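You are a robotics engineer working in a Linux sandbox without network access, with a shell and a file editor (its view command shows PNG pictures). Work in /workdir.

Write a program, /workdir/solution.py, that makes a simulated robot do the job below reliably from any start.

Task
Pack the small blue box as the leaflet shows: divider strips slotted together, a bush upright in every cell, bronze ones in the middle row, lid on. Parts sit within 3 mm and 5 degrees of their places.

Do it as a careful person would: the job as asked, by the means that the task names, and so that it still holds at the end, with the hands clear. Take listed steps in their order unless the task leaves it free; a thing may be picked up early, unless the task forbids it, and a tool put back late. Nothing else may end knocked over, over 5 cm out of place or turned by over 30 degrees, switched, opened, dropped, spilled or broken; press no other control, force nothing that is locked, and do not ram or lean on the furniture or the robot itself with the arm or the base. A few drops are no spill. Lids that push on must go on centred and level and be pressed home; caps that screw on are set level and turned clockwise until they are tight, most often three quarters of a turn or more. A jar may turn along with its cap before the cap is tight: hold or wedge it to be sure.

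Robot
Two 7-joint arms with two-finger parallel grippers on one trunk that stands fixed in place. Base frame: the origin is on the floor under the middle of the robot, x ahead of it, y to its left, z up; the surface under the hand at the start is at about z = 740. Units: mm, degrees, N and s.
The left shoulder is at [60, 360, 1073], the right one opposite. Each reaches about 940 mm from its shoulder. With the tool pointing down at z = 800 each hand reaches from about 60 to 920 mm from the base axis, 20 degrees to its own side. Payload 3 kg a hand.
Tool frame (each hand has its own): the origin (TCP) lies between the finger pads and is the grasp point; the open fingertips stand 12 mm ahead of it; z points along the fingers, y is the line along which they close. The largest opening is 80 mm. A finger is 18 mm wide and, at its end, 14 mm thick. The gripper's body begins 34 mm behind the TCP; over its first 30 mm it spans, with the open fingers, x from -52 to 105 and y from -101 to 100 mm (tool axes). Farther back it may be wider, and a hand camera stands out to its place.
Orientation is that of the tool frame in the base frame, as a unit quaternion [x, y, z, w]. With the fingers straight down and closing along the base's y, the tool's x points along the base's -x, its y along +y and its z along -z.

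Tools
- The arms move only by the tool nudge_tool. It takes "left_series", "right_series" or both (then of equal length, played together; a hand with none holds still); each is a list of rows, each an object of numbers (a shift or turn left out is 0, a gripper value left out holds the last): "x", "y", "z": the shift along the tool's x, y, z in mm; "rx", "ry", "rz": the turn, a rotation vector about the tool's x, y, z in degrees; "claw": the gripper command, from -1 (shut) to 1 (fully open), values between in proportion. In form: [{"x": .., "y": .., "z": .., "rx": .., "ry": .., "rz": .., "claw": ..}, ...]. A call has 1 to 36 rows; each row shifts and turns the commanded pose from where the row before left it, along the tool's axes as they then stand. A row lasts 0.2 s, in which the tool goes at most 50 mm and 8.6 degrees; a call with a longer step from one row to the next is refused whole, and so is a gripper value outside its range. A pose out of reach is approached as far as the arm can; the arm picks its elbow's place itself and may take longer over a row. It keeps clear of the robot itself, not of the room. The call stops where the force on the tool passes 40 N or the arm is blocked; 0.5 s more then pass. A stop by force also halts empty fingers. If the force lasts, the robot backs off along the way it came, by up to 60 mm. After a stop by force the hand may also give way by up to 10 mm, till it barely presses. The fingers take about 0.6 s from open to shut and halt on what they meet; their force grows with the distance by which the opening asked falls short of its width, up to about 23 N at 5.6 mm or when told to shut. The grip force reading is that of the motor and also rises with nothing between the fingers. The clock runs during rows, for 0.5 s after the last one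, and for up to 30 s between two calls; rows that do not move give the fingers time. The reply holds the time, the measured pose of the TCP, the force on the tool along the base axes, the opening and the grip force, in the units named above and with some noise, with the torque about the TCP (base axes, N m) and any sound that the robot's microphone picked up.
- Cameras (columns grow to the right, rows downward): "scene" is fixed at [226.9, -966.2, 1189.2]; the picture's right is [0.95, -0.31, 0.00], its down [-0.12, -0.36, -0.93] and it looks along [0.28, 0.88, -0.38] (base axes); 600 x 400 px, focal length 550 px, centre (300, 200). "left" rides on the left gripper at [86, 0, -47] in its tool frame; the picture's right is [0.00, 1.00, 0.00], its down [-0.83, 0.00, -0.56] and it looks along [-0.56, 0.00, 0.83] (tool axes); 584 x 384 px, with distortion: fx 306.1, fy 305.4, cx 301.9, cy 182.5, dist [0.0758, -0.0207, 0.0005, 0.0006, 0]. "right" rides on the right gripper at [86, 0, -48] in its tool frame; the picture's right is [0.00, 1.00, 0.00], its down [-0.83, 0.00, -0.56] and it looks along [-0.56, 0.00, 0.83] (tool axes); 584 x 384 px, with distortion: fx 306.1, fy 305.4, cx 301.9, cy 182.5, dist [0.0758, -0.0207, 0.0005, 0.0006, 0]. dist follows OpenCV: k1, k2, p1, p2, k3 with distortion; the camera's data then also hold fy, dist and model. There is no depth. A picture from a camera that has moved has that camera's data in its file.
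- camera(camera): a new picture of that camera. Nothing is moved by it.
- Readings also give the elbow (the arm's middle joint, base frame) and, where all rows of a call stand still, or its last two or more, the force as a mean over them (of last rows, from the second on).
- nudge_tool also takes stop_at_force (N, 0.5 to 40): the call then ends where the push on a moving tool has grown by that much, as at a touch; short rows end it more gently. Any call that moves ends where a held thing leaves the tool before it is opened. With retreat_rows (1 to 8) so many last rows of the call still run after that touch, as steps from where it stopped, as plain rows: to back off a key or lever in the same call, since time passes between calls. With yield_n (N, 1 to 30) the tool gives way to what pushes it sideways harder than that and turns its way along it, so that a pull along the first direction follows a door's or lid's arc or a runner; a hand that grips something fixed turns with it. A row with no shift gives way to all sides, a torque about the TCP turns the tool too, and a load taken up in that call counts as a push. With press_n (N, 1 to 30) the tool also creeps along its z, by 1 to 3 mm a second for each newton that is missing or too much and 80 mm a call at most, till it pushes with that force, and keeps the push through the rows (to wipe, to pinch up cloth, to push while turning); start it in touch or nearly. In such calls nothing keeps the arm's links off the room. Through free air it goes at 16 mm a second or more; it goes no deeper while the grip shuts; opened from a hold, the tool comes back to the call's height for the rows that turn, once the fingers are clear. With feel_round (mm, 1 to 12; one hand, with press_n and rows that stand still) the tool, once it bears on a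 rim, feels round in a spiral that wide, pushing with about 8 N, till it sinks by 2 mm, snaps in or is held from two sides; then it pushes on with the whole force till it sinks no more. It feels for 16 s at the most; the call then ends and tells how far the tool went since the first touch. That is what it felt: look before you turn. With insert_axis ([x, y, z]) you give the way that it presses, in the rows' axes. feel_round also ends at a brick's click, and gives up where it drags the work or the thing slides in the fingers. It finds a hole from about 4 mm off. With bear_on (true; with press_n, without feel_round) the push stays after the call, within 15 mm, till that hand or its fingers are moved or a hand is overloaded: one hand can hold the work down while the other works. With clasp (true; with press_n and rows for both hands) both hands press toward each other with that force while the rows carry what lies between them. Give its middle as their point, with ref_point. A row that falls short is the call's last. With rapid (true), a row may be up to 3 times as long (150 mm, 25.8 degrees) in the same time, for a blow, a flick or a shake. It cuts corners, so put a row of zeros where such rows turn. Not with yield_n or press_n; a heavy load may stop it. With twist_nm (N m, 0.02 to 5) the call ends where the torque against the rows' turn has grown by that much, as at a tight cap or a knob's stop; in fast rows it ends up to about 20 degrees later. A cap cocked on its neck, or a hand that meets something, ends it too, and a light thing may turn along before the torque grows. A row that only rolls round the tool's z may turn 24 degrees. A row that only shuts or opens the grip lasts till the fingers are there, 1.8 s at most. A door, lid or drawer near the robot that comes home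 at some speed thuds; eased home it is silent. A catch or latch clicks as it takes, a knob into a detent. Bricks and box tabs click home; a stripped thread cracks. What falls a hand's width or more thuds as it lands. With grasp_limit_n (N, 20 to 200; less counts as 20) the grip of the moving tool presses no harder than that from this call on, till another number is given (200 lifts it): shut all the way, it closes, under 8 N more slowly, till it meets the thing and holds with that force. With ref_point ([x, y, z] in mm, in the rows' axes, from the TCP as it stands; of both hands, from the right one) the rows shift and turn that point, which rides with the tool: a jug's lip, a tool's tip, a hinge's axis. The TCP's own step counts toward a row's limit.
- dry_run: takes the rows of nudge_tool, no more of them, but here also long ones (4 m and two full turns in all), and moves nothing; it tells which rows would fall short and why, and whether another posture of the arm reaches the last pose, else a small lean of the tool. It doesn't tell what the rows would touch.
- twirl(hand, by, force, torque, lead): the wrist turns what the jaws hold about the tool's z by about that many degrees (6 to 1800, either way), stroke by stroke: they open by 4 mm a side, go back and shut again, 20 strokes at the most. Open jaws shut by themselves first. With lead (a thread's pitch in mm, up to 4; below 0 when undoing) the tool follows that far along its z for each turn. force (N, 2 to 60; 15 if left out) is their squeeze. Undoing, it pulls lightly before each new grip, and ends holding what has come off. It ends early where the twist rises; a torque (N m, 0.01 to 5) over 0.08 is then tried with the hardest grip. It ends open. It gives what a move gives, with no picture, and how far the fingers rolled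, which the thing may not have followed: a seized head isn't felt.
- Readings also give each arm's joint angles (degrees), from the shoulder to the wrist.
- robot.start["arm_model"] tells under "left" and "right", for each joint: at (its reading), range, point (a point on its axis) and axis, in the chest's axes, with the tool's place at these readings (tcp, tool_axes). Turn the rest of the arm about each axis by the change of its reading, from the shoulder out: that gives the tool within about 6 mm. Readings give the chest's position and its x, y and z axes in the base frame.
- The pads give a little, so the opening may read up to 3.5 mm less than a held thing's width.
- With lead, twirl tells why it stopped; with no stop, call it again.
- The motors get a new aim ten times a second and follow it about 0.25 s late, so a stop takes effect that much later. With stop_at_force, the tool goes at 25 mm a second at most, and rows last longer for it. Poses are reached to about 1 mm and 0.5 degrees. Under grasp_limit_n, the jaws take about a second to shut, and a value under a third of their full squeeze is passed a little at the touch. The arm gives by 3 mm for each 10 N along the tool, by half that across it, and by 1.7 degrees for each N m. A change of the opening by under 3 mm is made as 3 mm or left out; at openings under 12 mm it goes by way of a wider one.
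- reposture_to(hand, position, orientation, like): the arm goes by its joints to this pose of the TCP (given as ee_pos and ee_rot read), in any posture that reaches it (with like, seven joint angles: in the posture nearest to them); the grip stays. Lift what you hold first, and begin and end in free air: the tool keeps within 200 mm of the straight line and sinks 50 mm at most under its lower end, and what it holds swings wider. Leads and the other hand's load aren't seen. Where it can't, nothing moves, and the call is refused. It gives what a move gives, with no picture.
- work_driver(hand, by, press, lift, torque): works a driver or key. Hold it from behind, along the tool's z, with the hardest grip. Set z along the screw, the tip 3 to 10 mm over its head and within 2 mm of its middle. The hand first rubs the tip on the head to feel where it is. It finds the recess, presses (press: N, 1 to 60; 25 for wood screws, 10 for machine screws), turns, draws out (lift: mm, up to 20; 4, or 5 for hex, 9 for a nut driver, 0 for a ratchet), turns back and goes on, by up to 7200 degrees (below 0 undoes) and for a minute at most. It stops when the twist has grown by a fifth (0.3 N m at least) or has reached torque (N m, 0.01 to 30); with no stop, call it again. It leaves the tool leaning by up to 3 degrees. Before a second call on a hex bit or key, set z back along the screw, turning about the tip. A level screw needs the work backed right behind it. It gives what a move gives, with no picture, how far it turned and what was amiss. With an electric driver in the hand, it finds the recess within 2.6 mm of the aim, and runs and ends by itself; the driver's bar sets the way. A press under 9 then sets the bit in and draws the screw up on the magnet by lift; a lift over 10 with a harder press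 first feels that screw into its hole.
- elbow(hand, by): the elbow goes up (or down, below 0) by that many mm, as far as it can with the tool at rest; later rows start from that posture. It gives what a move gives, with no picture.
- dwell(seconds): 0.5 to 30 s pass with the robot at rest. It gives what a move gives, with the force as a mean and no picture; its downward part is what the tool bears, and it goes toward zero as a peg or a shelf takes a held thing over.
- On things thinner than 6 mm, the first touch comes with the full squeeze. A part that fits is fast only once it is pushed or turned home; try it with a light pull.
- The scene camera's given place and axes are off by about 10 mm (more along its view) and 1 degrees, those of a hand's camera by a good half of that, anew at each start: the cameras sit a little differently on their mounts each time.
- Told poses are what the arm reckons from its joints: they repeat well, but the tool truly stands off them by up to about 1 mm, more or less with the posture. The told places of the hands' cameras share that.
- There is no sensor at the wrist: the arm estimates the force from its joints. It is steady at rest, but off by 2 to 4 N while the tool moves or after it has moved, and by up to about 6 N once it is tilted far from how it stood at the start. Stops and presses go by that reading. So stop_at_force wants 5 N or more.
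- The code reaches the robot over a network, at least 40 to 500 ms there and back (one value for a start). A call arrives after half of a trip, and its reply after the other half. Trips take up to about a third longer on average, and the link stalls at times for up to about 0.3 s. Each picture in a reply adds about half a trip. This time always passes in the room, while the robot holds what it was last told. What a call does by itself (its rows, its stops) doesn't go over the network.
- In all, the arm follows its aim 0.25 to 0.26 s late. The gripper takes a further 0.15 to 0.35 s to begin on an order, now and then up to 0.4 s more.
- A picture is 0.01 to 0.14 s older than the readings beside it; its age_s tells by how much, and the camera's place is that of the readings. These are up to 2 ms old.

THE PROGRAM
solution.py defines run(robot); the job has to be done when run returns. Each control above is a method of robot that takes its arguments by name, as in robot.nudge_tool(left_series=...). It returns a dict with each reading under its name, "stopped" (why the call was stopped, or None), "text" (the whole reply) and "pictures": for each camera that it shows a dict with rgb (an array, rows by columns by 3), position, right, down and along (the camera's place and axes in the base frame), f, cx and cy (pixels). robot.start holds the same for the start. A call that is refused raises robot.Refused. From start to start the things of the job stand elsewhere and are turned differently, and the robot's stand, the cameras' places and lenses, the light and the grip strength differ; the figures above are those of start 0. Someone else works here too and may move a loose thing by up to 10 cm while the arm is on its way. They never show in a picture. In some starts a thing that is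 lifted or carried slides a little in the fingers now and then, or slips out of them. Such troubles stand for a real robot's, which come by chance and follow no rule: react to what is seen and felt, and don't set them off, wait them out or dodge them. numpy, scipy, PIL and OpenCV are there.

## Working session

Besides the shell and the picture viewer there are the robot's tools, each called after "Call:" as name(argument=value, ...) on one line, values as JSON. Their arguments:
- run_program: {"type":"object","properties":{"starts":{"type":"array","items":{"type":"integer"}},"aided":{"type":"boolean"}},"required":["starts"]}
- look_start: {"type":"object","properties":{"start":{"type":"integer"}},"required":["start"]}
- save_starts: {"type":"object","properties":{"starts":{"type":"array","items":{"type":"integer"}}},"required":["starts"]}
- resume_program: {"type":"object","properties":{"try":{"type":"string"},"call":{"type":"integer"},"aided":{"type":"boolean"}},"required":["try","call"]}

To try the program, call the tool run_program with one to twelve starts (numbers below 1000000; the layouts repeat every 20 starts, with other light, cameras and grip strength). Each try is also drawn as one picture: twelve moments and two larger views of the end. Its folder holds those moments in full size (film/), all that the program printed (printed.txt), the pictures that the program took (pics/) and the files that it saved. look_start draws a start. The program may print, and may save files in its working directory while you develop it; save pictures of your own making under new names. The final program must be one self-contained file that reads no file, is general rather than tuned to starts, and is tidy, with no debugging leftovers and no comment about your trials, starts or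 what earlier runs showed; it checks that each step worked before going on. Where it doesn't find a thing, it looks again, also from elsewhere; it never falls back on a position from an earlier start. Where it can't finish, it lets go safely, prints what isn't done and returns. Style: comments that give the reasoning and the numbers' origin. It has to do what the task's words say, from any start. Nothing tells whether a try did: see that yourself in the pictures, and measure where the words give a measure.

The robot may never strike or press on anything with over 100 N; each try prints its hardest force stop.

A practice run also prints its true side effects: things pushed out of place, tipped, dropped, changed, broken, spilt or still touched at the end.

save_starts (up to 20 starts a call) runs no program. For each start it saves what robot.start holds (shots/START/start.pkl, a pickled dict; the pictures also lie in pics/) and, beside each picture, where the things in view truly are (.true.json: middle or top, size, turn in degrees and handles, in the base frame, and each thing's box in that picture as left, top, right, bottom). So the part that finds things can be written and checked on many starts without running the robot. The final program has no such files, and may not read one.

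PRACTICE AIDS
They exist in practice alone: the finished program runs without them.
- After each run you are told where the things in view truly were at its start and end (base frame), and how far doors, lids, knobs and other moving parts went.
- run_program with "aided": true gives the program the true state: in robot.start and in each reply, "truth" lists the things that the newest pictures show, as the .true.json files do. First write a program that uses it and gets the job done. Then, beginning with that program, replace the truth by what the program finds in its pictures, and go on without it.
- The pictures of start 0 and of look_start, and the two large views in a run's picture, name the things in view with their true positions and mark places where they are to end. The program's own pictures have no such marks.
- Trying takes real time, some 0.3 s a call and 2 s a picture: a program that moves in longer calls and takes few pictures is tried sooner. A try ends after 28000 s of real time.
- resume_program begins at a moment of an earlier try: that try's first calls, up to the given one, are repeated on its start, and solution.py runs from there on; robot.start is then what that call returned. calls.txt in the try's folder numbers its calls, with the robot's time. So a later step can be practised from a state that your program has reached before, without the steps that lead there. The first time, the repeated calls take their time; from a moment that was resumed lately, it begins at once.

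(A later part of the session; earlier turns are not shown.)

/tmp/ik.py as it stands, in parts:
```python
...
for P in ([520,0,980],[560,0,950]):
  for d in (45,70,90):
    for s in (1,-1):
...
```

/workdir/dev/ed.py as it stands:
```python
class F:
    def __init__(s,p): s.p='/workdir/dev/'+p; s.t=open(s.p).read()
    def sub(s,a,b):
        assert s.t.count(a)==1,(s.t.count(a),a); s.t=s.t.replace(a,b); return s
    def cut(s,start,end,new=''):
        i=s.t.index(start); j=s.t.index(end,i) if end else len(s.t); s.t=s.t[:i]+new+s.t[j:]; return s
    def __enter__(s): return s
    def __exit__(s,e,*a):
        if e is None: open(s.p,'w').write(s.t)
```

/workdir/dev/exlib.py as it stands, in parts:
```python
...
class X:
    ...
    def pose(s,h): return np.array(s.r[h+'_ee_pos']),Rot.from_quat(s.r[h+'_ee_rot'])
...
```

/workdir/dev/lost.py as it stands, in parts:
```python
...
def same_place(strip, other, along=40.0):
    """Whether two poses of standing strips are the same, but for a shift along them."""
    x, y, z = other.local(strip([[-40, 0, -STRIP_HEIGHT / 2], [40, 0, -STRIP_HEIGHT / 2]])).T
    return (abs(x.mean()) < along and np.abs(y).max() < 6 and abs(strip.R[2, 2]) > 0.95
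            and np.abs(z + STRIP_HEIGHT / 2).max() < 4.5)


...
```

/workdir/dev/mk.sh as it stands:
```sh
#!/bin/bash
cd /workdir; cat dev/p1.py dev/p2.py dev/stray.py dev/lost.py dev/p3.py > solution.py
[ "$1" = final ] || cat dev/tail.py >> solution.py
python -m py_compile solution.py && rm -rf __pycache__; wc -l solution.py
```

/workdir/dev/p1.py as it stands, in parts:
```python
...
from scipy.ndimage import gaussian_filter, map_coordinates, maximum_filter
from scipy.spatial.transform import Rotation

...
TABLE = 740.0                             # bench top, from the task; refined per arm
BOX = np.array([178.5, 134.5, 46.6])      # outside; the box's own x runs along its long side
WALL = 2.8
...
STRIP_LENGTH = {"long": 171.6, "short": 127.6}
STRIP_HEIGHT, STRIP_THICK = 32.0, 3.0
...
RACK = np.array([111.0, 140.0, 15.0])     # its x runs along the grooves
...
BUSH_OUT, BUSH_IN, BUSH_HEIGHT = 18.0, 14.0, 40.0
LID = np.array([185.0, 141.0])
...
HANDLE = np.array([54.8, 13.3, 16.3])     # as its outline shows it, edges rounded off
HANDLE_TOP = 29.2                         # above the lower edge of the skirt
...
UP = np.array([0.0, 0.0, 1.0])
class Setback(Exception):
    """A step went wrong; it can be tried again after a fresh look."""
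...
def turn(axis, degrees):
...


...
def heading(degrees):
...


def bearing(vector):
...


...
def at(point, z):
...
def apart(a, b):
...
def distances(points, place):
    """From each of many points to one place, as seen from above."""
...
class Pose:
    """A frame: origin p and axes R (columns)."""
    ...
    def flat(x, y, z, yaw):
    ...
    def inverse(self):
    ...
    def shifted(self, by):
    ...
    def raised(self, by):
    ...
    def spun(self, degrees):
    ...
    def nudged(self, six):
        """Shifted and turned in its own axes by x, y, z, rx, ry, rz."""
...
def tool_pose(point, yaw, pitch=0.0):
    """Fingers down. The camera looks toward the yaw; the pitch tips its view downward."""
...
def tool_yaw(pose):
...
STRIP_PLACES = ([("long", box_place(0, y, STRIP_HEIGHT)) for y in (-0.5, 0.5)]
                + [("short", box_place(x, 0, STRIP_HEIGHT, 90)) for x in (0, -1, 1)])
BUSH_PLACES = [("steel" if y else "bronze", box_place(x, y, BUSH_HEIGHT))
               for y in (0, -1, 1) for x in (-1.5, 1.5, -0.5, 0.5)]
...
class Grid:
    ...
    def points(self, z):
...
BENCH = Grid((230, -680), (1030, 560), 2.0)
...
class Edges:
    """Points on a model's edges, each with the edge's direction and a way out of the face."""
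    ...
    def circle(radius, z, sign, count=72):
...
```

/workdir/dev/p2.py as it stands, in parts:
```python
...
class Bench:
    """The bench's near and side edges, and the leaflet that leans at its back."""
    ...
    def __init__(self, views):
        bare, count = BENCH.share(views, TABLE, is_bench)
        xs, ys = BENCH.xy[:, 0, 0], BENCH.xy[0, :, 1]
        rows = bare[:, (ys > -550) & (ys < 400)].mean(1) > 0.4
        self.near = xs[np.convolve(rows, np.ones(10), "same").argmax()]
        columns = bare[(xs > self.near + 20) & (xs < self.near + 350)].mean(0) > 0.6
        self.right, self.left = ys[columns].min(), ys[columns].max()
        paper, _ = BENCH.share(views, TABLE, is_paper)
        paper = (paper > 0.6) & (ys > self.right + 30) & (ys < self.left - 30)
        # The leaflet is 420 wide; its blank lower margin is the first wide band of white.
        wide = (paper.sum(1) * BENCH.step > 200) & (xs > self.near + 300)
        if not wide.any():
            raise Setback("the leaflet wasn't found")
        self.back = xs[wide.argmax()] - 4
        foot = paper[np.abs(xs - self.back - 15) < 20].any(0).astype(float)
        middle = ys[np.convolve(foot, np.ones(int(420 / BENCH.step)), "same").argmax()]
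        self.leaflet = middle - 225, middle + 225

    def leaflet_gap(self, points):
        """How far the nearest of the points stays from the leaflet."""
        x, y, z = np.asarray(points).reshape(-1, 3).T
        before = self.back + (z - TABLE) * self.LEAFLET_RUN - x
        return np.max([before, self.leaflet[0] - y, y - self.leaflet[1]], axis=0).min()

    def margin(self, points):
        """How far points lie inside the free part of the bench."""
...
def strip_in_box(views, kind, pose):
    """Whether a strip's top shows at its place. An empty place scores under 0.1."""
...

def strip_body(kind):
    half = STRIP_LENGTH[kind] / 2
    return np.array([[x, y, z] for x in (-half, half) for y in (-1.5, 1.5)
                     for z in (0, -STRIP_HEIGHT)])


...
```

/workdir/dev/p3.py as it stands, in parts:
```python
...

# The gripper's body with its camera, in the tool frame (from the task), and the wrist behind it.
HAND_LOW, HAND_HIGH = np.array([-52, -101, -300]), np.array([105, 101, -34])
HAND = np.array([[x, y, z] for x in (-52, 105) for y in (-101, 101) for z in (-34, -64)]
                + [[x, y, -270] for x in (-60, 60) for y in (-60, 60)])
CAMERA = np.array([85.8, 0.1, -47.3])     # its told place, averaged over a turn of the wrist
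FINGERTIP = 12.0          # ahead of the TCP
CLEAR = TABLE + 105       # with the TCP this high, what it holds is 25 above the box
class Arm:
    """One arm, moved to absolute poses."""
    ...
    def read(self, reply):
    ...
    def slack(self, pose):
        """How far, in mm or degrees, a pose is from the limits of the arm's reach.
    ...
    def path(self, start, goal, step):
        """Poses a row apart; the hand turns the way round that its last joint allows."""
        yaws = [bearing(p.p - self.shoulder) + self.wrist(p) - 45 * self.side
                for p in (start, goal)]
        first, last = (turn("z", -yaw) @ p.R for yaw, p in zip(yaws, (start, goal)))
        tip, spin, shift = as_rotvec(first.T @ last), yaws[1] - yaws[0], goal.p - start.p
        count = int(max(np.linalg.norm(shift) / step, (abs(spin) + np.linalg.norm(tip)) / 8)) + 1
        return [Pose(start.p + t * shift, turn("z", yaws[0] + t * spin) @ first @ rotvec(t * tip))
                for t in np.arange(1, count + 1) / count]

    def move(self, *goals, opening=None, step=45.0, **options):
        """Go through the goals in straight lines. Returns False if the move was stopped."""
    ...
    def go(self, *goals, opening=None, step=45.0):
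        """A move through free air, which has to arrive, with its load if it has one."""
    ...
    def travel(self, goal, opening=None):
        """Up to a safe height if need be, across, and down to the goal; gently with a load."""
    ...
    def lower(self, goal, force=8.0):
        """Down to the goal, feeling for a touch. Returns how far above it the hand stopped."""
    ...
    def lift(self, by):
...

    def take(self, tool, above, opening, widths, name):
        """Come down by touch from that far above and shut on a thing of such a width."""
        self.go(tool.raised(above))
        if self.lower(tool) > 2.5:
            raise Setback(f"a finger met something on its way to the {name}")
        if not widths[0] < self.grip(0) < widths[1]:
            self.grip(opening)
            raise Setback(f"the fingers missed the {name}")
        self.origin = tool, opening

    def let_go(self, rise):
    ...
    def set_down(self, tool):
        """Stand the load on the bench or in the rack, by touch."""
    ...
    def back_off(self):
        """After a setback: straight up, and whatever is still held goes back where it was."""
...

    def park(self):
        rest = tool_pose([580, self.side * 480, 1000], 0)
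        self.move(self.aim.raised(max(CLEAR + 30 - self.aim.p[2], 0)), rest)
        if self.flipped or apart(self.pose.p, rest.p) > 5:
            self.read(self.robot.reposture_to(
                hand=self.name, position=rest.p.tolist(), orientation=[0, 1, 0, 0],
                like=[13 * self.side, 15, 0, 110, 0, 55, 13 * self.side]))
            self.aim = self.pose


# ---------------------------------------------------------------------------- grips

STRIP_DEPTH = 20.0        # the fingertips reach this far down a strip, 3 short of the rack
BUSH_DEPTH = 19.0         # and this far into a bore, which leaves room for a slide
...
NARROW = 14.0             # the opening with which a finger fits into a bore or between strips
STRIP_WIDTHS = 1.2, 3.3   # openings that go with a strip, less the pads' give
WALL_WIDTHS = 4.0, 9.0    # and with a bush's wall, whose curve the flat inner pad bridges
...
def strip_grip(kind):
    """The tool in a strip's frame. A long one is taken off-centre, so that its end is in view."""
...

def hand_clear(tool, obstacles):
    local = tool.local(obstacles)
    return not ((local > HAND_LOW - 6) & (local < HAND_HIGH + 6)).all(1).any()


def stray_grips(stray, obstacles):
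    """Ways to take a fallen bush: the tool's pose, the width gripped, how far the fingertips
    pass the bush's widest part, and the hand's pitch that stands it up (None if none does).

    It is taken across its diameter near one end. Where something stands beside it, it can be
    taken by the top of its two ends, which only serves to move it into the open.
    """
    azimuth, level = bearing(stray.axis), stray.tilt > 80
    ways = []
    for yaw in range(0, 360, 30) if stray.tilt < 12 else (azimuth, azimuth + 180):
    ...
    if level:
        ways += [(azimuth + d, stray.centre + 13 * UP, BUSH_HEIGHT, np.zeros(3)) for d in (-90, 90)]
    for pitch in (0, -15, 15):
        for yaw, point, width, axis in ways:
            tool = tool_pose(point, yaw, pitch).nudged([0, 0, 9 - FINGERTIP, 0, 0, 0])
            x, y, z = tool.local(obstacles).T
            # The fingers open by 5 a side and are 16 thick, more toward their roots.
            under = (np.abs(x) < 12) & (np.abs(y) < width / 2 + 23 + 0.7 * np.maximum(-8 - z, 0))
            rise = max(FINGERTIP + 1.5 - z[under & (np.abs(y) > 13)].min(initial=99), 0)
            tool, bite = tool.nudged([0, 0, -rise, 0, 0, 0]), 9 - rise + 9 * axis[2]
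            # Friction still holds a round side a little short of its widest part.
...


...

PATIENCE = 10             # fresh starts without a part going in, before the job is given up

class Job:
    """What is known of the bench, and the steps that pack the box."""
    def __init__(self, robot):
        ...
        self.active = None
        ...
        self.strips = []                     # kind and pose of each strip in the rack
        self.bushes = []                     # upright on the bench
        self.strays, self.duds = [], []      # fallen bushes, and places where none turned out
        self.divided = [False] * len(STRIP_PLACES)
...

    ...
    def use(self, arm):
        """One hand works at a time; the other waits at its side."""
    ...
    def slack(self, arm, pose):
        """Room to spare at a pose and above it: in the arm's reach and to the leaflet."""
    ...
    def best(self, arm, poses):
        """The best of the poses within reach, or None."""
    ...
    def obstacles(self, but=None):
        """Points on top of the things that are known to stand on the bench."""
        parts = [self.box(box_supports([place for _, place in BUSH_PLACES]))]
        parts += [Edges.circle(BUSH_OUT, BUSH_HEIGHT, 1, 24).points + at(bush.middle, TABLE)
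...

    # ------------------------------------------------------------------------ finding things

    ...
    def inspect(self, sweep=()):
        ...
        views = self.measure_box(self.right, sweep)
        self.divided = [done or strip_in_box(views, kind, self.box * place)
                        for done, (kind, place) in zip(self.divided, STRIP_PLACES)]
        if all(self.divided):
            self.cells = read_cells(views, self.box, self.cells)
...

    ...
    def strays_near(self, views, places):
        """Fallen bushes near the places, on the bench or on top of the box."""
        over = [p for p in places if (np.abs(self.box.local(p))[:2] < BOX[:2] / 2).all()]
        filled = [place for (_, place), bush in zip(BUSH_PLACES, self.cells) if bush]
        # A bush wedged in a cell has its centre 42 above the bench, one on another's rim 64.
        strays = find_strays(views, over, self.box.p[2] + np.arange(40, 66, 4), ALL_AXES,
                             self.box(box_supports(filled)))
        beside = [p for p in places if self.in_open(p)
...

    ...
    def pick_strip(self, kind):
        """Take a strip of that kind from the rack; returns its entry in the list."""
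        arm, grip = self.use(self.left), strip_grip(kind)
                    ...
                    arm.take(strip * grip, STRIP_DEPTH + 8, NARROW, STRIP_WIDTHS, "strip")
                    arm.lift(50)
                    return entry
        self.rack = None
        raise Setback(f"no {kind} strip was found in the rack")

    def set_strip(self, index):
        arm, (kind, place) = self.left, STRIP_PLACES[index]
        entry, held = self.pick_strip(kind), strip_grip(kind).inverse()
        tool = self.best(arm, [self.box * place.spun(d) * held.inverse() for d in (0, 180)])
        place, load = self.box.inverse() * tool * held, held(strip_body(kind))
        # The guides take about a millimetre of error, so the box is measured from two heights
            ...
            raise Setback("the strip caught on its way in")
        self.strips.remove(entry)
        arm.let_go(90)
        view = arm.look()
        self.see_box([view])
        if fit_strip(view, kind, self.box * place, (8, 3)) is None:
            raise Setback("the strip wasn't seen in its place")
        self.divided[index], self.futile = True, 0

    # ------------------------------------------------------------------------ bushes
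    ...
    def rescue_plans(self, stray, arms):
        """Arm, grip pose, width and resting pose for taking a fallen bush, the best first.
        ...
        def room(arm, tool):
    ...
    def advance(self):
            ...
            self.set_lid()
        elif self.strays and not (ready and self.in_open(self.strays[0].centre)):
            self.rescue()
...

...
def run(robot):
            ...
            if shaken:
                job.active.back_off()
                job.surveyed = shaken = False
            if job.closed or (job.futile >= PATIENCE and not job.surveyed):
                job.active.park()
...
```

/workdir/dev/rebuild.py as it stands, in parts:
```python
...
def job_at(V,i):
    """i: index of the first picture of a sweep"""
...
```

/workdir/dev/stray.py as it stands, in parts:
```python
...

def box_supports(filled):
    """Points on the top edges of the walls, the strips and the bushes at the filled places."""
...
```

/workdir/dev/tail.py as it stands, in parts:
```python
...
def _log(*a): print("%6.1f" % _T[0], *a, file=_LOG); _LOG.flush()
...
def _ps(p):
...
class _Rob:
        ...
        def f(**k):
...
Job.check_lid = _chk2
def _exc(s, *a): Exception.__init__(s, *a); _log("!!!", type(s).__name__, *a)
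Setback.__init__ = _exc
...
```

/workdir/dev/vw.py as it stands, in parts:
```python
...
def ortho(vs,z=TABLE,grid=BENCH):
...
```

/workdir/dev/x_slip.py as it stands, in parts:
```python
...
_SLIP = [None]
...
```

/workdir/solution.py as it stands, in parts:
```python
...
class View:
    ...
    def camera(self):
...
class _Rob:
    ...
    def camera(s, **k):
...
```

```bash
cd /workdir; sed -i 's/for P in (.*/for P in ([430,20,950],[450,0,950],[575,-25,950]):/; s/for d in (45,70,90)/for d in (72,)/' /tmp/ik.py; python /tmp/ik.py
cat > /tmp/e.py <<'E'
exec(open('/workdir/dev/ed.py').read())
with F('p1.py') as f:
    f.sub("from scipy.spatial.transform","from scipy.spatial import cKDTree\nfrom scipy.spatial.transform")
with F('stray.py') as f:
    f.cut('def box_supports(filled):',None,'''def box_supports(divided, filled):
    """Points on the top edges of the walls, and of the strips and bushes that are in."""
    x, y = (BOX[:2] - WALL) / 2
    corners = [[x, y, BOX[2]], [-x, y, BOX[2]], [-x, -y, BOX[2]], [x, -y, BOX[2]]]
    parts = [Edges.line(corners[i - 1], corners[i], UP, 5.0).points for i in range(4)]
    parts += [place(strip_top(kind)) for (kind, place), done in zip(STRIP_PLACES, divided) if done]
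    return np.vstack(parts + [place(Edges.circle(BUSH_OUT - 2, 0, 1, 18).points)
                              for (_, place), done in zip(BUSH_PLACES, filled) if done])


''')
with F('p2.py') as f:
    f.sub('def strip_body(kind):','''def strip_top(kind, beyond=0.0):
    half = STRIP_LENGTH[kind] / 2 + beyond
    return Edges.line([-half, 0, 0], [half, 0, 0], UP, 5.0).points


def strip_body(kind):''')
with F('p3.py') as f:
    # arms
    f.sub('''                for p in (start, goal)]
        first, last''','''                for p in (start, goal)]
        if abs(start.R[2, 2]) < 0.3:      # a hand that points level has no yaw to go by
            yaws = [0.0, 0.0]
        first, last''')
    f.sub('''    def take(self, tool, above, opening, widths, name):
        """Come down by touch from that far above and shut on a thing of such a width."""
        self.go(tool.raised(above))
        if self.lower(tool) > 2.5:''','''    def take(self, tool, above, opening, widths, name, early=2.5):
        """Come down by touch from that far above and shut on a thing of such a width."""
        self.go(tool.raised(above))
        if self.lower(tool) > early:''')
    f.cut('    def park(self):','\n\n# ---------------------------------------------------------------------------- grips','''    def swing(self, pose):
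        """Go by the joints, keeping them near the middle of their ranges and the elbow up."""
        self.read(self.robot.reposture_to(
            hand=self.name, position=pose.p.tolist(),
            orientation=Rotation.from_matrix(pose.R).as_quat().tolist(),
            like=[13 * self.side, 15, 0, 110, 0, 55, 13 * self.side]))
        self.aim = self.pose

    def park(self):
        rest = tool_pose([580, self.side * 480, 1000], 0)
        if self.aim.R[2, 2] < -0.3:
            self.move(self.aim.raised(max(CLEAR + 30 - self.aim.p[2], 0)), rest)
        if self.flipped or apart(self.pose.p, rest.p) > 5:
            self.swing(rest)
''')
    # grips
    f.cut('def hand_clear(tool, obstacles):','def stray_grips','''def hand_clear(tool, obstacles, gap=6.0):
    local = tool.local(obstacles)
    return (tool(HAND)[:, 2].min() > TABLE - 15      # the true body's corners are cut off
            and not ((local > HAND_LOW - gap) & (local < HAND_HIGH + gap)).all(1).any())


def finger_rise(tool, opening, obstacles, inner=0.0):
    """How far the tool has to be drawn back for its fingers to clear the obstacles.

    They are 18 wide and 14 thick, more toward their roots; they close as far as inner.
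    """
    x, y, z = tool.local(obstacles).T
    under = (np.abs(x) < 12) & (np.abs(y) < opening / 2 + 17 + 0.7 * np.maximum(-8 - z, 0))
    return max(FINGERTIP + 1.5 - z[under & (np.abs(y) > inner)].min(initial=99), 0)


def along_strip(strip, x, end, sloping):
    """The tool over a place on a strip's middle line, its camera toward one end."""
    way = end * strip.R[:, 0]
    return tool_pose(strip([x, 0, -STRIP_HEIGHT / 2]), bearing(way),
                     -np.degrees(np.arcsin(way[2])) * sloping)


def pinches(kind, strip, obstacles):
    """Tool poses and openings for taking a strip that stands or leans by its top edge."""
    lean = np.tan(np.arcsin(abs(strip.R[2, 1])))
    half, opening = STRIP_LENGTH[kind] / 2 - 12, NARROW + 15 * lean
    for x in sorted(np.arange(-half, half, 8), key=abs):
        for end in (1, -1):
            # 15 deep leaves room for the 5 by which a standing strip's height may be misjudged.
            tool = along_strip(strip, x, end, True).shifted(strip.R[:, 2] * 9)
            tool = tool.nudged([0, 0, 8 - FINGERTIP, 0, 0, 0])
            if finger_rise(tool, opening, obstacles) < 5 and hand_clear(tool, obstacles, 2):
                yield tool, opening


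def edge_grips(kind, strip, obstacles, places):
    """Tool poses for taking a strip that lies by its long edges, at one of the places (x, end).

    The fingertips aim 2 under its lower side, so that they go down to whatever it lies on.
    """
    under = 3.5 + STRIP_HEIGHT / 2 * abs(strip.R[2, 2])
    for sloping in (True, False):
        for x, end in places:
            tool = along_strip(strip, x, end, sloping).nudged([0, 0, under - FINGERTIP, 0, 0, 0])
            if finger_rise(tool, WIDE - 3, obstacles) < 5 and hand_clear(tool.raised(2), obstacles, 1):
                yield tool


def handing_place(kind, strip):
    """Where the right hand holds a strip for the left: at one end, with the camera beyond it."""
    return [(end * (STRIP_LENGTH[kind] / 2 - 10), end) for end in (1, -1)]


''')
    f.sub('''            x, y, z = tool.local(obstacles).T
            # The fingers open by 5 a side and are 16 thick, more toward their roots.
            under = (np.abs(x) < 12) & (np.abs(y) < width / 2 + 23 + 0.7 * np.maximum(-8 - z, 0))
            rise = max(FINGERTIP + 1.5 - z[under & (np.abs(y) > 13)].min(initial=99), 0)
''','''            rise = finger_rise(tool, width + 12, obstacles, inner=13)
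''')
    f.sub("STRIP_WIDTHS = 1.2, 3.3 ","WIDE = STRIP_HEIGHT + 7   # and that which spans a lying strip\nSTRIP_WIDTHS = 1.2, 3.3 ")
    f.sub("def handing_place(kind, strip):","def handing_places(kind):")
    # job
    f.sub('''        self.bushes = []                     # upright on the bench
''','''        self.loose = None                    # the entry of one that is out of it and not yet in
        self.last = None                     # where a hand was last rid of something
        self.bushes = []                     # upright on the bench
''')
    f.sub("self.strays, self.duds = [], []      # fallen bushes, and places where none turned out","self.strays, self.duds = [], []      # fallen bushes; places where a rescue has failed")
    f.cut('        parts = [self.box(box_supports(','    # ------------------------------------------------------------------------ finding things','''        parts = [self.box(box_supports(self.divided, [all(self.divided)] * len(BUSH_PLACES)))]
        parts += [Edges.circle(BUSH_OUT, BUSH_HEIGHT, 1, 24).points + at(bush.middle, TABLE)
                  for bush in self.bushes if bush is not but]
        parts += [pose(strip_top(kind, 10)) for kind, pose in self.strips]
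        for thing, (x, y, z) in ((self.rack, RACK), (self.lid, [*LID, HANDLE_TOP - HANDLE[2]]),
                                 (self.lid, [*HANDLE[:2], HANDLE_TOP])):
            if thing is not None:
                parts.append(thing([[u, v, z] for u in np.linspace(-x / 2, x / 2, int(x / 7) + 2)
                                    for v in np.linspace(-y / 2, y / 2, int(y / 7) + 2)]))
        return np.vstack(parts)

''')
    f.sub('''        self.divided = [done or strip_in_box(views, kind, self.box * place)
                        for done, (kind, place) in zip(self.divided, STRIP_PLACES)]
''','''        for index, (kind, place) in enumerate(STRIP_PLACES):
            if not self.divided[index] and strip_in_box(views, kind, self.box * place):
                self.divided[index], self.loose = True, None
''')
    f.sub('''        filled = [place for (_, place), bush in zip(BUSH_PLACES, self.cells) if bush]
''','')
    f.sub("self.box(box_supports(filled)))","self.box(box_supports(self.divided, self.cells)))")
    f.sub('''"""Take a strip of that kind from the rack; returns its entry in the list."""''','''"""Take a strip of that kind from the rack."""''')
    f.sub('''                    arm.lift(50)
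                    return entry
''','''                    self.strips.remove(entry)
                    self.loose = kind, strip
                    arm.lift(50)
                    return
''')
    f.sub('''        entry, held = self.pick_strip(kind), strip_grip(kind).inverse()
''','''        self.pick_strip(kind)
        held = strip_grip(kind).inverse()
''')
    f.sub('''        self.strips.remove(entry)
        arm.let_go(90)''','''        arm.let_go(90)''')
    f.sub('''        self.divided[index], self.futile = True, 0
''','''        self.divided[index], self.loose, self.futile = True, None, 0

    def seek_strip(self, kind):
        """The loose strip's pose: it is near where it was last, or between rack and box."""
        others = [pose for _, pose in self.strips] + [
            self.box * place for (_, place), done in zip(STRIP_PLACES, self.divided) if done]
        middle, aside = (self.box.p + self.rack.p) / 2, 130 * heading(137 * self.surveys)
        for place in (self.last, self.box.p, self.rack.p, middle + aside, middle - aside):
            views = self.circle(self.left, at(place, TABLE + 15), 240)
            found = find_strip(views, kind, place, others)
            # Real ones score 1.5 to 1.85.
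            if found and found[0][0] > 1.35:
                return found[0][1]
        raise Setback(f"a loose {kind} strip wasn't found")

    def rack_strip(self, held):
        """Stand the strip that the left hand pinches in the groove that it came from."""
        home = self.loose[1]
        tool = self.best(self.left, [home.spun(d) * held.inverse() for d in (0, 180)])
        if tool is None:
            raise Setback("the rack is out of reach")
        self.left.set_down(tool)
        self.last = home.p

    def hand_over(self, kind, strip):
        """The right hand, which has taken a flat strip by its edges, turns it upright, and the
        left pinches its other end. Returns the strip's pose in the left hand."""
        left, right = self.left, self.right
        x, _, z = right.aim.local(strip([0, 0, -STRIP_HEIGHT / 2]))
        up = np.sign(strip.R[:, 2] @ right.aim.R[:, 1])
        # Pointing at 72 degrees, the arm has 20 to spare in every joint, either way up.
        axes = np.array([np.cross(up * UP, heading(72)), up * UP, heading(72)]).T
        giver = Pose(MEETING - axes @ [x, 0, z], axes)
        strip = Pose.flat(*MEETING, bearing(-axes[:, 0])).raised(STRIP_HEIGHT / 2)
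        grip = tool_pose([STRIP_LENGTH[kind] / 2 - 10, 0, FINGERTIP - STRIP_DEPTH], 0)
        taker = strip * grip
        right.lift(CLEAR + 60 - right.aim.p[2])
        try:
            right.swing(giver)
            right.go(giver)
            self.active = left
            left.go(taker.shifted(160 * axes[:, 2]).raised(40), taker.raised(40), opening=20)
            left.take(taker, 28, 20, STRIP_WIDTHS, "strip")
            right.origin = None
            right.grip(WIDE + 10)
            right.go(right.aim.shifted(-40 * axes[:, 2]))
        finally:
            left.move(left.aim.raised(40), left.aim.raised(40).shifted(160 * axes[:, 2]))
            right.park()
            if right.origin is not None:
                self.use(right)
        # Should it have to be put back, the place for that is the rack.
        left.origin = self.loose[1] * grip, 20
        return grip.inverse()

    def lay_out(self, arm, kind, strip):
        """Lay the held strip on bare bench, where the right hand can get at one of its ends."""
        tree, line = cKDTree(np.vstack([self.obstacles(), self.clutter])[:, :2]), strip_top(kind)
        centre = strip([0, 0, -STRIP_HEIGHT / 2])
        spots = BENCH.points(arm.table + STRIP_THICK / 2)[::8, ::8].reshape(-1, 3)
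        spots = spots[(tree.query(spots[:, :2])[0] > 36) & (self.bench.margin(spots) > 36)]
        for spot in spots[np.argsort(distances(spots, centre))]:
            for swing in sorted(range(-180, 180, 20), key=abs):
                laid = Pose.flat(*spot, strip.yaw + swing)
                tool = Pose(spot + turn("z", swing) @ (arm.aim.p - centre), turn("z", swing) @ arm.aim.R)
                ends = [tool_pose(laid([x, 0, FINGERTIP]), laid.yaw + 90 - 90 * end)
                        for x, end in handing_places(kind)]
                if (tree.query(laid(line)[:, :2])[0].min() > 36 and self.slack(arm, tool) > 10
                        and self.bench.margin(laid(line)).min() > 25
                        and max(self.slack(self.right, end) for end in ends) > 15):
                    # A sloping strip is set down on its lower end, and falls flat from there.
                    hang = np.ptp(strip(strip_body(kind))[:, 2]) / 2
                    arm.lift(CLEAR + hang - arm.aim.p[2])
                    arm.travel(Pose(at(tool.p, CLEAR + hang), tool.R))
                    arm.set_down(tool.raised(hang - STRIP_THICK / 2))
                    self.last = spot
                    return
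        raise Setback("there is no room to lay a strip down")

    def drag_strip(self, kind, strip):
        """No finger fits beside it: press on it and slide it toward more room."""
        tree, centre = cKDTree(self.obstacles()), strip([0, 0, -STRIP_HEIGHT / 2])
        line = strip(strip_top(kind)) - STRIP_HEIGHT / 2 * strip.R[:, 2] + 15 * UP
        shift = max((25 * heading(d) for d in range(0, 360, 30)), key=lambda shift: min(
            tree.query(line + shift)[0].mean(), self.bench.margin(line + shift).min()))
        for arm in (self.left, self.right):
            tool = self.best(arm, [tool_pose(centre + FINGERTIP * UP, strip.yaw + d) for d in (0, 180)])
            if tool is not None:
                self.use(arm).travel(tool.raised(25), 0)
                arm.lower(tool.raised(-5))
                arm.move(arm.aim.shifted(shift), step=3.0, press_n=6)
                arm.aim = arm.pose
                arm.lift(30)
                return
        raise Setback("a fallen strip is out of reach")

    def fetch_strip(self):
        """Bring a strip that has slipped or stuck a step nearer to standing in the rack again."""
        (kind, home), self.futile = self.loose, self.futile + 0.5
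        strip, obstacles = self.seek_strip(kind), self.obstacles()
        self.last = centre = strip([0, 0, -STRIP_HEIGHT / 2])
        if same_place(strip, home, 8) and strip.R[2, 2] > 0:
            self.strips.insert(0, self.loose)
            self.loose = None
            return
        half, plans = STRIP_LENGTH[kind] / 2 - 10, []
        if strip.R[2, 2] > 0.68:
            plans += [("rack", self.left, *grip) for grip in pinches(kind, strip, obstacles)]
        if abs(strip.R[2, 1]) > np.cos(np.radians(9)):
            # The fit tilts a flat strip by up to 5 degrees, taking its thickness for width.
            across = np.sign(strip.R[2, 1]) * np.cross(strip.R[:, 0], UP)
            across /= np.linalg.norm(across)
            strip = Pose(centre + STRIP_HEIGHT / 2 * across, np.array(
                [strip.R[:, 0], np.cross(across, strip.R[:, 0]), across]).T)
            plans += [("hand", self.right, tool, WIDE)
                      for tool in edge_grips(kind, strip, obstacles, handing_places(kind))][:2]
        if strip.R[2, 2] > 0.68:
            others = list(pinches(kind, strip, obstacles))
        else:
            places = [(x, end) for x in sorted(np.arange(-half, half, 8), key=abs) for end in (1, -1)]
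            others = [(tool, WIDE) for tool in edge_grips(kind, strip, obstacles, places)]
        plans += [("bench", arm, *grip) for grip in others for arm in (self.left, self.right)]
        plans = [plan for plan in plans if self.slack(*plan[1:3]) > 0]
        # Where grips have failed before, others are taken.
        skip = sum(apart(dud, centre) < 8 for dud in self.duds) ** 2
        self.duds.append(centre)
        if skip >= len(plans):
            self.drag_strip(kind, strip)
            return
        goal, arm, tool, opening = plans[skip]
        self.use(arm).travel(tool.raised(45), opening)
        widths = {"rack": STRIP_WIDTHS, "hand": (STRIP_HEIGHT - 4, STRIP_HEIGHT + 1), "bench": (1.2, 34)}
        arm.take(tool, 24, opening, widths[goal], "fallen strip", early=5)
        self.duds.pop()
        if goal == "bench":
            self.lay_out(arm, kind, strip)
        elif goal == "hand":
            self.rack_strip(self.hand_over(kind, strip))
        else:
            # The pads have stood it upright between them.
            x, _, z = arm.aim.local(strip.p)
            arm.lift(50)
            self.rack_strip(Pose([x, 0, z], turn("y", 180)))
''')
    f.sub('''        elif self.strays and not (ready''','''        elif self.loose is not None:
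            self.fetch_strip()
        elif self.strays and not (ready''')
    f.sub('''                job.active.back_off()
                job.surveyed = shaken = False
            if job.closed or (job.futile >= PATIENCE and not job.surveyed):''','''                job.active.back_off()
                job.last, job.surveyed, shaken = job.active.pose.p, False, False
            if job.closed or job.futile > PATIENCE:''')
    f.sub("PATIENCE = 10 ","MEETING = np.array([500.0, 0.0, 950.0])   # a strip's centre as it changes hands\nPATIENCE = 10 ")
with F('lost.py') as f: f.sub("np.abs(z + STRIP_HEIGHT / 2).max() < 4.5","np.abs(z + STRIP_HEIGHT / 2).max() < 6")
with F('tail.py') as f:
    f.sub("def _exc(",'''_fs = find_strip
def find_strip(views, kind, place, others):
    r = _fs(views, kind, place, others)
    _log("FIND", kind, [("%.2f" % q, _ps(p.nudged([0, 0, -16, 0, 0, 0]))) for q, p in r[:1]], "truth", sorted({(*t["centre"], t["yaw"], t["tilt"]) for d in _V[-4:] for t in ((d["truth"]["things"] if isinstance(d["truth"], dict) else d["truth"]) or []) if kind in t["name"] and (t["tilt"] > 1 or t["centre"][2] not in (760, 762))})); return r
def _exc(''')
with F('lg.sh') as f: f.sub("STRAYS|","STRAYS|FIND|")
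E
python /tmp/e.py; dev/mk.sh
```

```text
[430, 20, 950] 72 1 [  7.  11.  26. 150. 138.  72. -80.] margin 24 0.12
[430, 20, 950] 72 -1 [-18.  16.  49. 149. 135.  67.  95.] margin 24 0.15
[450, 0, 950] 72 1 [  4.  12.  24. 149. 133.  72. -79.] margin 25 0.11
[450, 0, 950] 72 -1 [-14.  15.  42. 148. 132.  69.  98.] margin 21 0.15
[575, -25, 950] 72 1 [ -4.  24.  24. 130. 120.  67. -72.] margin 44 0.09
[575, -25, 950] 72 -1 [-24.  31.  46. 129. 115.  57. 104.] margin 15 0.13
2238 solution.py
```

```bash
cd /workdir; cat > /tmp/e.py <<'E'
exec(open('/workdir/dev/ed.py').read())
with F('p3.py') as f:
    f.sub('''        # Should it have to be put back, the place for that is the rack.
        left.origin = self.loose[1] * grip, 20
''','')
    f.sub('''            right.origin = None
            right.grip(WIDE + 10)''','''            # Should it have to be put back now, the place for that is the rack.
            left.origin, right.origin = (self.loose[1] * grip, 20), None
            right.grip(WIDE + 10)''')
    f.sub('''            arm.lift(50)
            self.rack_strip(Pose''','''            arm.lift(CLEAR + 35 - arm.aim.p[2])
            self.rack_strip(Pose''')
    f.sub("for pitch in (0, -15, 15):","for pitch in (0, -15, 15, 30, 45):")
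with F('p2.py') as f:
    f.cut('        self.back = xs[wide.argmax()] - 4','    def leaflet_gap','''        band = np.abs(xs - xs[wide.argmax()]) < 36
        foot = paper[band].any(0).astype(float)
        middle = ys[np.convolve(foot, np.ones(int(420 / BENCH.step)), "same").argmax()]
        self.leaflet = middle - 225, middle + 225
        # It may stand a few degrees askew, so each half of its foot is measured.
        front = xs[band][paper[band].argmax(0)]
        right, left = (np.median(front[np.abs(ys - middle - y) < 80]) for y in (-100, 100))
        self.back, self.skew = (right + left) / 2 - 4, np.clip((left - right) / 200, -0.15, 0.15)

''')
    f.sub('''        before = self.back + (z - TABLE) * self.LEAFLET_RUN - x
''','''        foot = self.back + self.skew * (y - np.mean(self.leaflet))
        before = foot + (z - TABLE) * self.LEAFLET_RUN - x
''')
E
python /tmp/e.py; cat > /tmp/q.py <<'E'
exec(open('dev/rebuild.py').read())
import glob
ims=[]
for run in ('015_start33','017_start45','013_start20','015_start34','010_start7','010_start11','010_start13','013_start21'):
    V=views(run); b=Bench(V[:12]); o=ortho(V[:12])
    for y in np.linspace(*b.leaflet,30):
        x=b.back+b.skew*(y-np.mean(b.leaflet)); cv2.circle(o,(int(o.shape[1]-1-(y+680)/2),int(o.shape[0]-1-(x-230)/2)),1,(0,0,255),-1)
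    r=int(o.shape[0]-1-(b.back-230)/2); ims.append(o[max(r-45,0):max(r-45,0)+80,100:520])
cv2.imwrite('/tmp/a.png',np.vstack([np.hstack(ims[i:i+2]) for i in range(0,8,2)]))
V=views('015_start33'); i=max(v.i for v in V if v.who.startswith('sweep'))-11
job,sw,near=job_at(V,i); T=[t for v in sw for t in v.truth if 'bush' in t['name'] and t['tilt']>45][0]; print(T['centre'],T['yaw'],T['tilt'],job.bench.__dict__)
j=max(v.i for v in V if v.who.startswith('circle<rescue'))-3
st=job.strays_near(V[j:j+4],[np.array(T['centre'])])[0]; print(st.centre,st.axis,st.quality)
for tool,w,bite,pitch in stray_grips(st,job.obstacles()): print(round(tool_yaw(tool)),'pitch %.0f'%np.degrees(np.arccos(-tool.R[2,2])),w,'%.0f'%bite,pitch,'slack %.0f leaflet %.0f'%(job.right.slack(tool),job.bench.leaflet_gap(tool(HAND))))
print(len(list(job.rescue_plans(st,[job.right,job.left]))))
E
python /tmp/q.py
```

```text
[743.0, -280.0, 758.0] -40.0 90 {'near': np.float64(358.0), 'right': np.float64(-678.0), 'left': np.float64(518.0), 'leaflet': (np.float64(-325.0), np.float64(125.0)), 'back': np.float64(762.0), 'skew': np.float64(-0.02)}
[ 743.89 -279.07  758.43] [-0.64 -0.77  0.02] 1.5484502993377984
-130 pitch 0 36.0 9 62.0 slack -26 leaflet -70
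50 pitch 0 36.0 9 61.175326400966945 slack 108 leaflet -12
-220 pitch 0 40.0 9 None slack 64 leaflet -56
-40 pitch 0 40.0 9 None slack 60 leaflet -48
-130 pitch 15 36.0 9 52.49134026569971 slack -26 leaflet -80
50 pitch 15 36.0 9 50.841993067633595 slack 140 leaflet -4
-220 pitch 15 40.0 9 None slack 64 leaflet -52
-40 pitch 15 40.0 9 None slack 60 leaflet -33
-130 pitch 15 36.0 9 None slack -26 leaflet -60
50 pitch 15 36.0 9 None slack 68 leaflet -24
-220 pitch 15 40.0 9 None slack 64 leaflet -64
-40 pitch 15 40.0 9 None slack 60 leaflet -61
-130 pitch 30 36.0 9 None slack -26 leaflet -45
50 pitch 30 36.0 9 None slack 24 leaflet -33
-220 pitch 30 40.0 9 None slack 64 leaflet -38
-40 pitch 30 40.0 9 None slack 21 leaflet -73
-130 pitch 45 36.0 9 None slack -26 leaflet -26
50 pitch 45 36.0 9 None slack -22 leaflet -82
-220 pitch 45 40.0 9 None slack 64 leaflet -11
-40 pitch 45 40.0 9 None slack -23 leaflet -81
0
```

View /tmp/a.png

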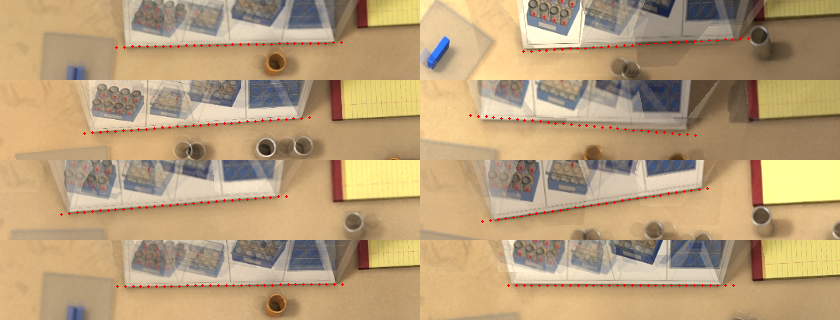

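```bash
cd /workdir; cat > /tmp/e.py <<'E'
exec(open('/workdir/dev/ed.py').read())
with F('p2.py') as f: f.sub("-0.15, 0.15)","-0.2, 0.2)")
with F('p3.py') as f:
    f.cut("# The gripper's body with its camera,","CAMERA = np.array",'''# The gripper's body with its camera, in the tool frame (from the task). As pictures show, it is
# a cross: the wide part is 66 thick and the camera narrow. The wrist lies behind it.
HAND_LOW, HAND_HIGH = np.array([-52, -101, -300]), np.array([105, 101, -34])
HAND = np.array([[x, side * y, z] for x, y in ((-52, 45), (-35, 101), (35, 101), (105, 45))
                 for side in (-1, 1) for z in (-34, -64)]
                + [[x, y, -270] for x in (-60, 60) for y in (-60, 60)])
''')
    f.sub("# the true body's corners are cut off","# the body's edges are rounded")
    f.sub("its camera toward one end.","looking toward one end.")
    f.sub("return [(end * (STRIP_LENGTH[kind] / 2 - 10), end) for end in (1, -1)]","return [(end * (10 - STRIP_LENGTH[kind] / 2), end) for end in (1, -1)]")
    f.sub("grip = tool_pose([STRIP_LENGTH[kind] / 2 - 10, 0, FINGERTIP - STRIP_DEPTH], 0)","grip = tool_pose([STRIP_LENGTH[kind] / 2 - 10, 0, FINGERTIP - STRIP_DEPTH], 180)")
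E
python /tmp/e.py; cat > dev/x_sdrop2.py <<'E'

_set = Job.set_strip; _N = [0]; _LIMIT[0] = 1100
def _set2(s, index):
    _JOB[0] = s
    rng = np.random.default_rng(int(abs(s.box.p[0]) * 1000) + _N[0] * 7 + index)
    if _N[0] < 3 and rng.random() < 0.55 + 0.1 * index:
        _SLIP[0], _SINCE[0] = rng.uniform(2.2, 3.9), 0; _N[0] += 1; _log("PLAN", index, _SLIP[0])
    try: _set(s, index)
    finally: _SLIP[0] = None
Job.set_strip = _set2
_adv = Job.advance
def _adv2(s):
    if all(s.divided): s.closed = True
    else: _adv(s)
Job.advance = _adv2
_lgrip = Arm.grip
def _grip2(s, o):
    r = _lgrip(s, o)
    if o == 0 and s.name == "left" and s.pose.p[2] > 900: s.robot.camera(camera="scene")
    return r
Arm.grip = _grip2
E
dev/mk.sh; cat dev/x_slip.py dev/x_sdrop2.py >> solution.py
```

```text
2244 solution.py
```

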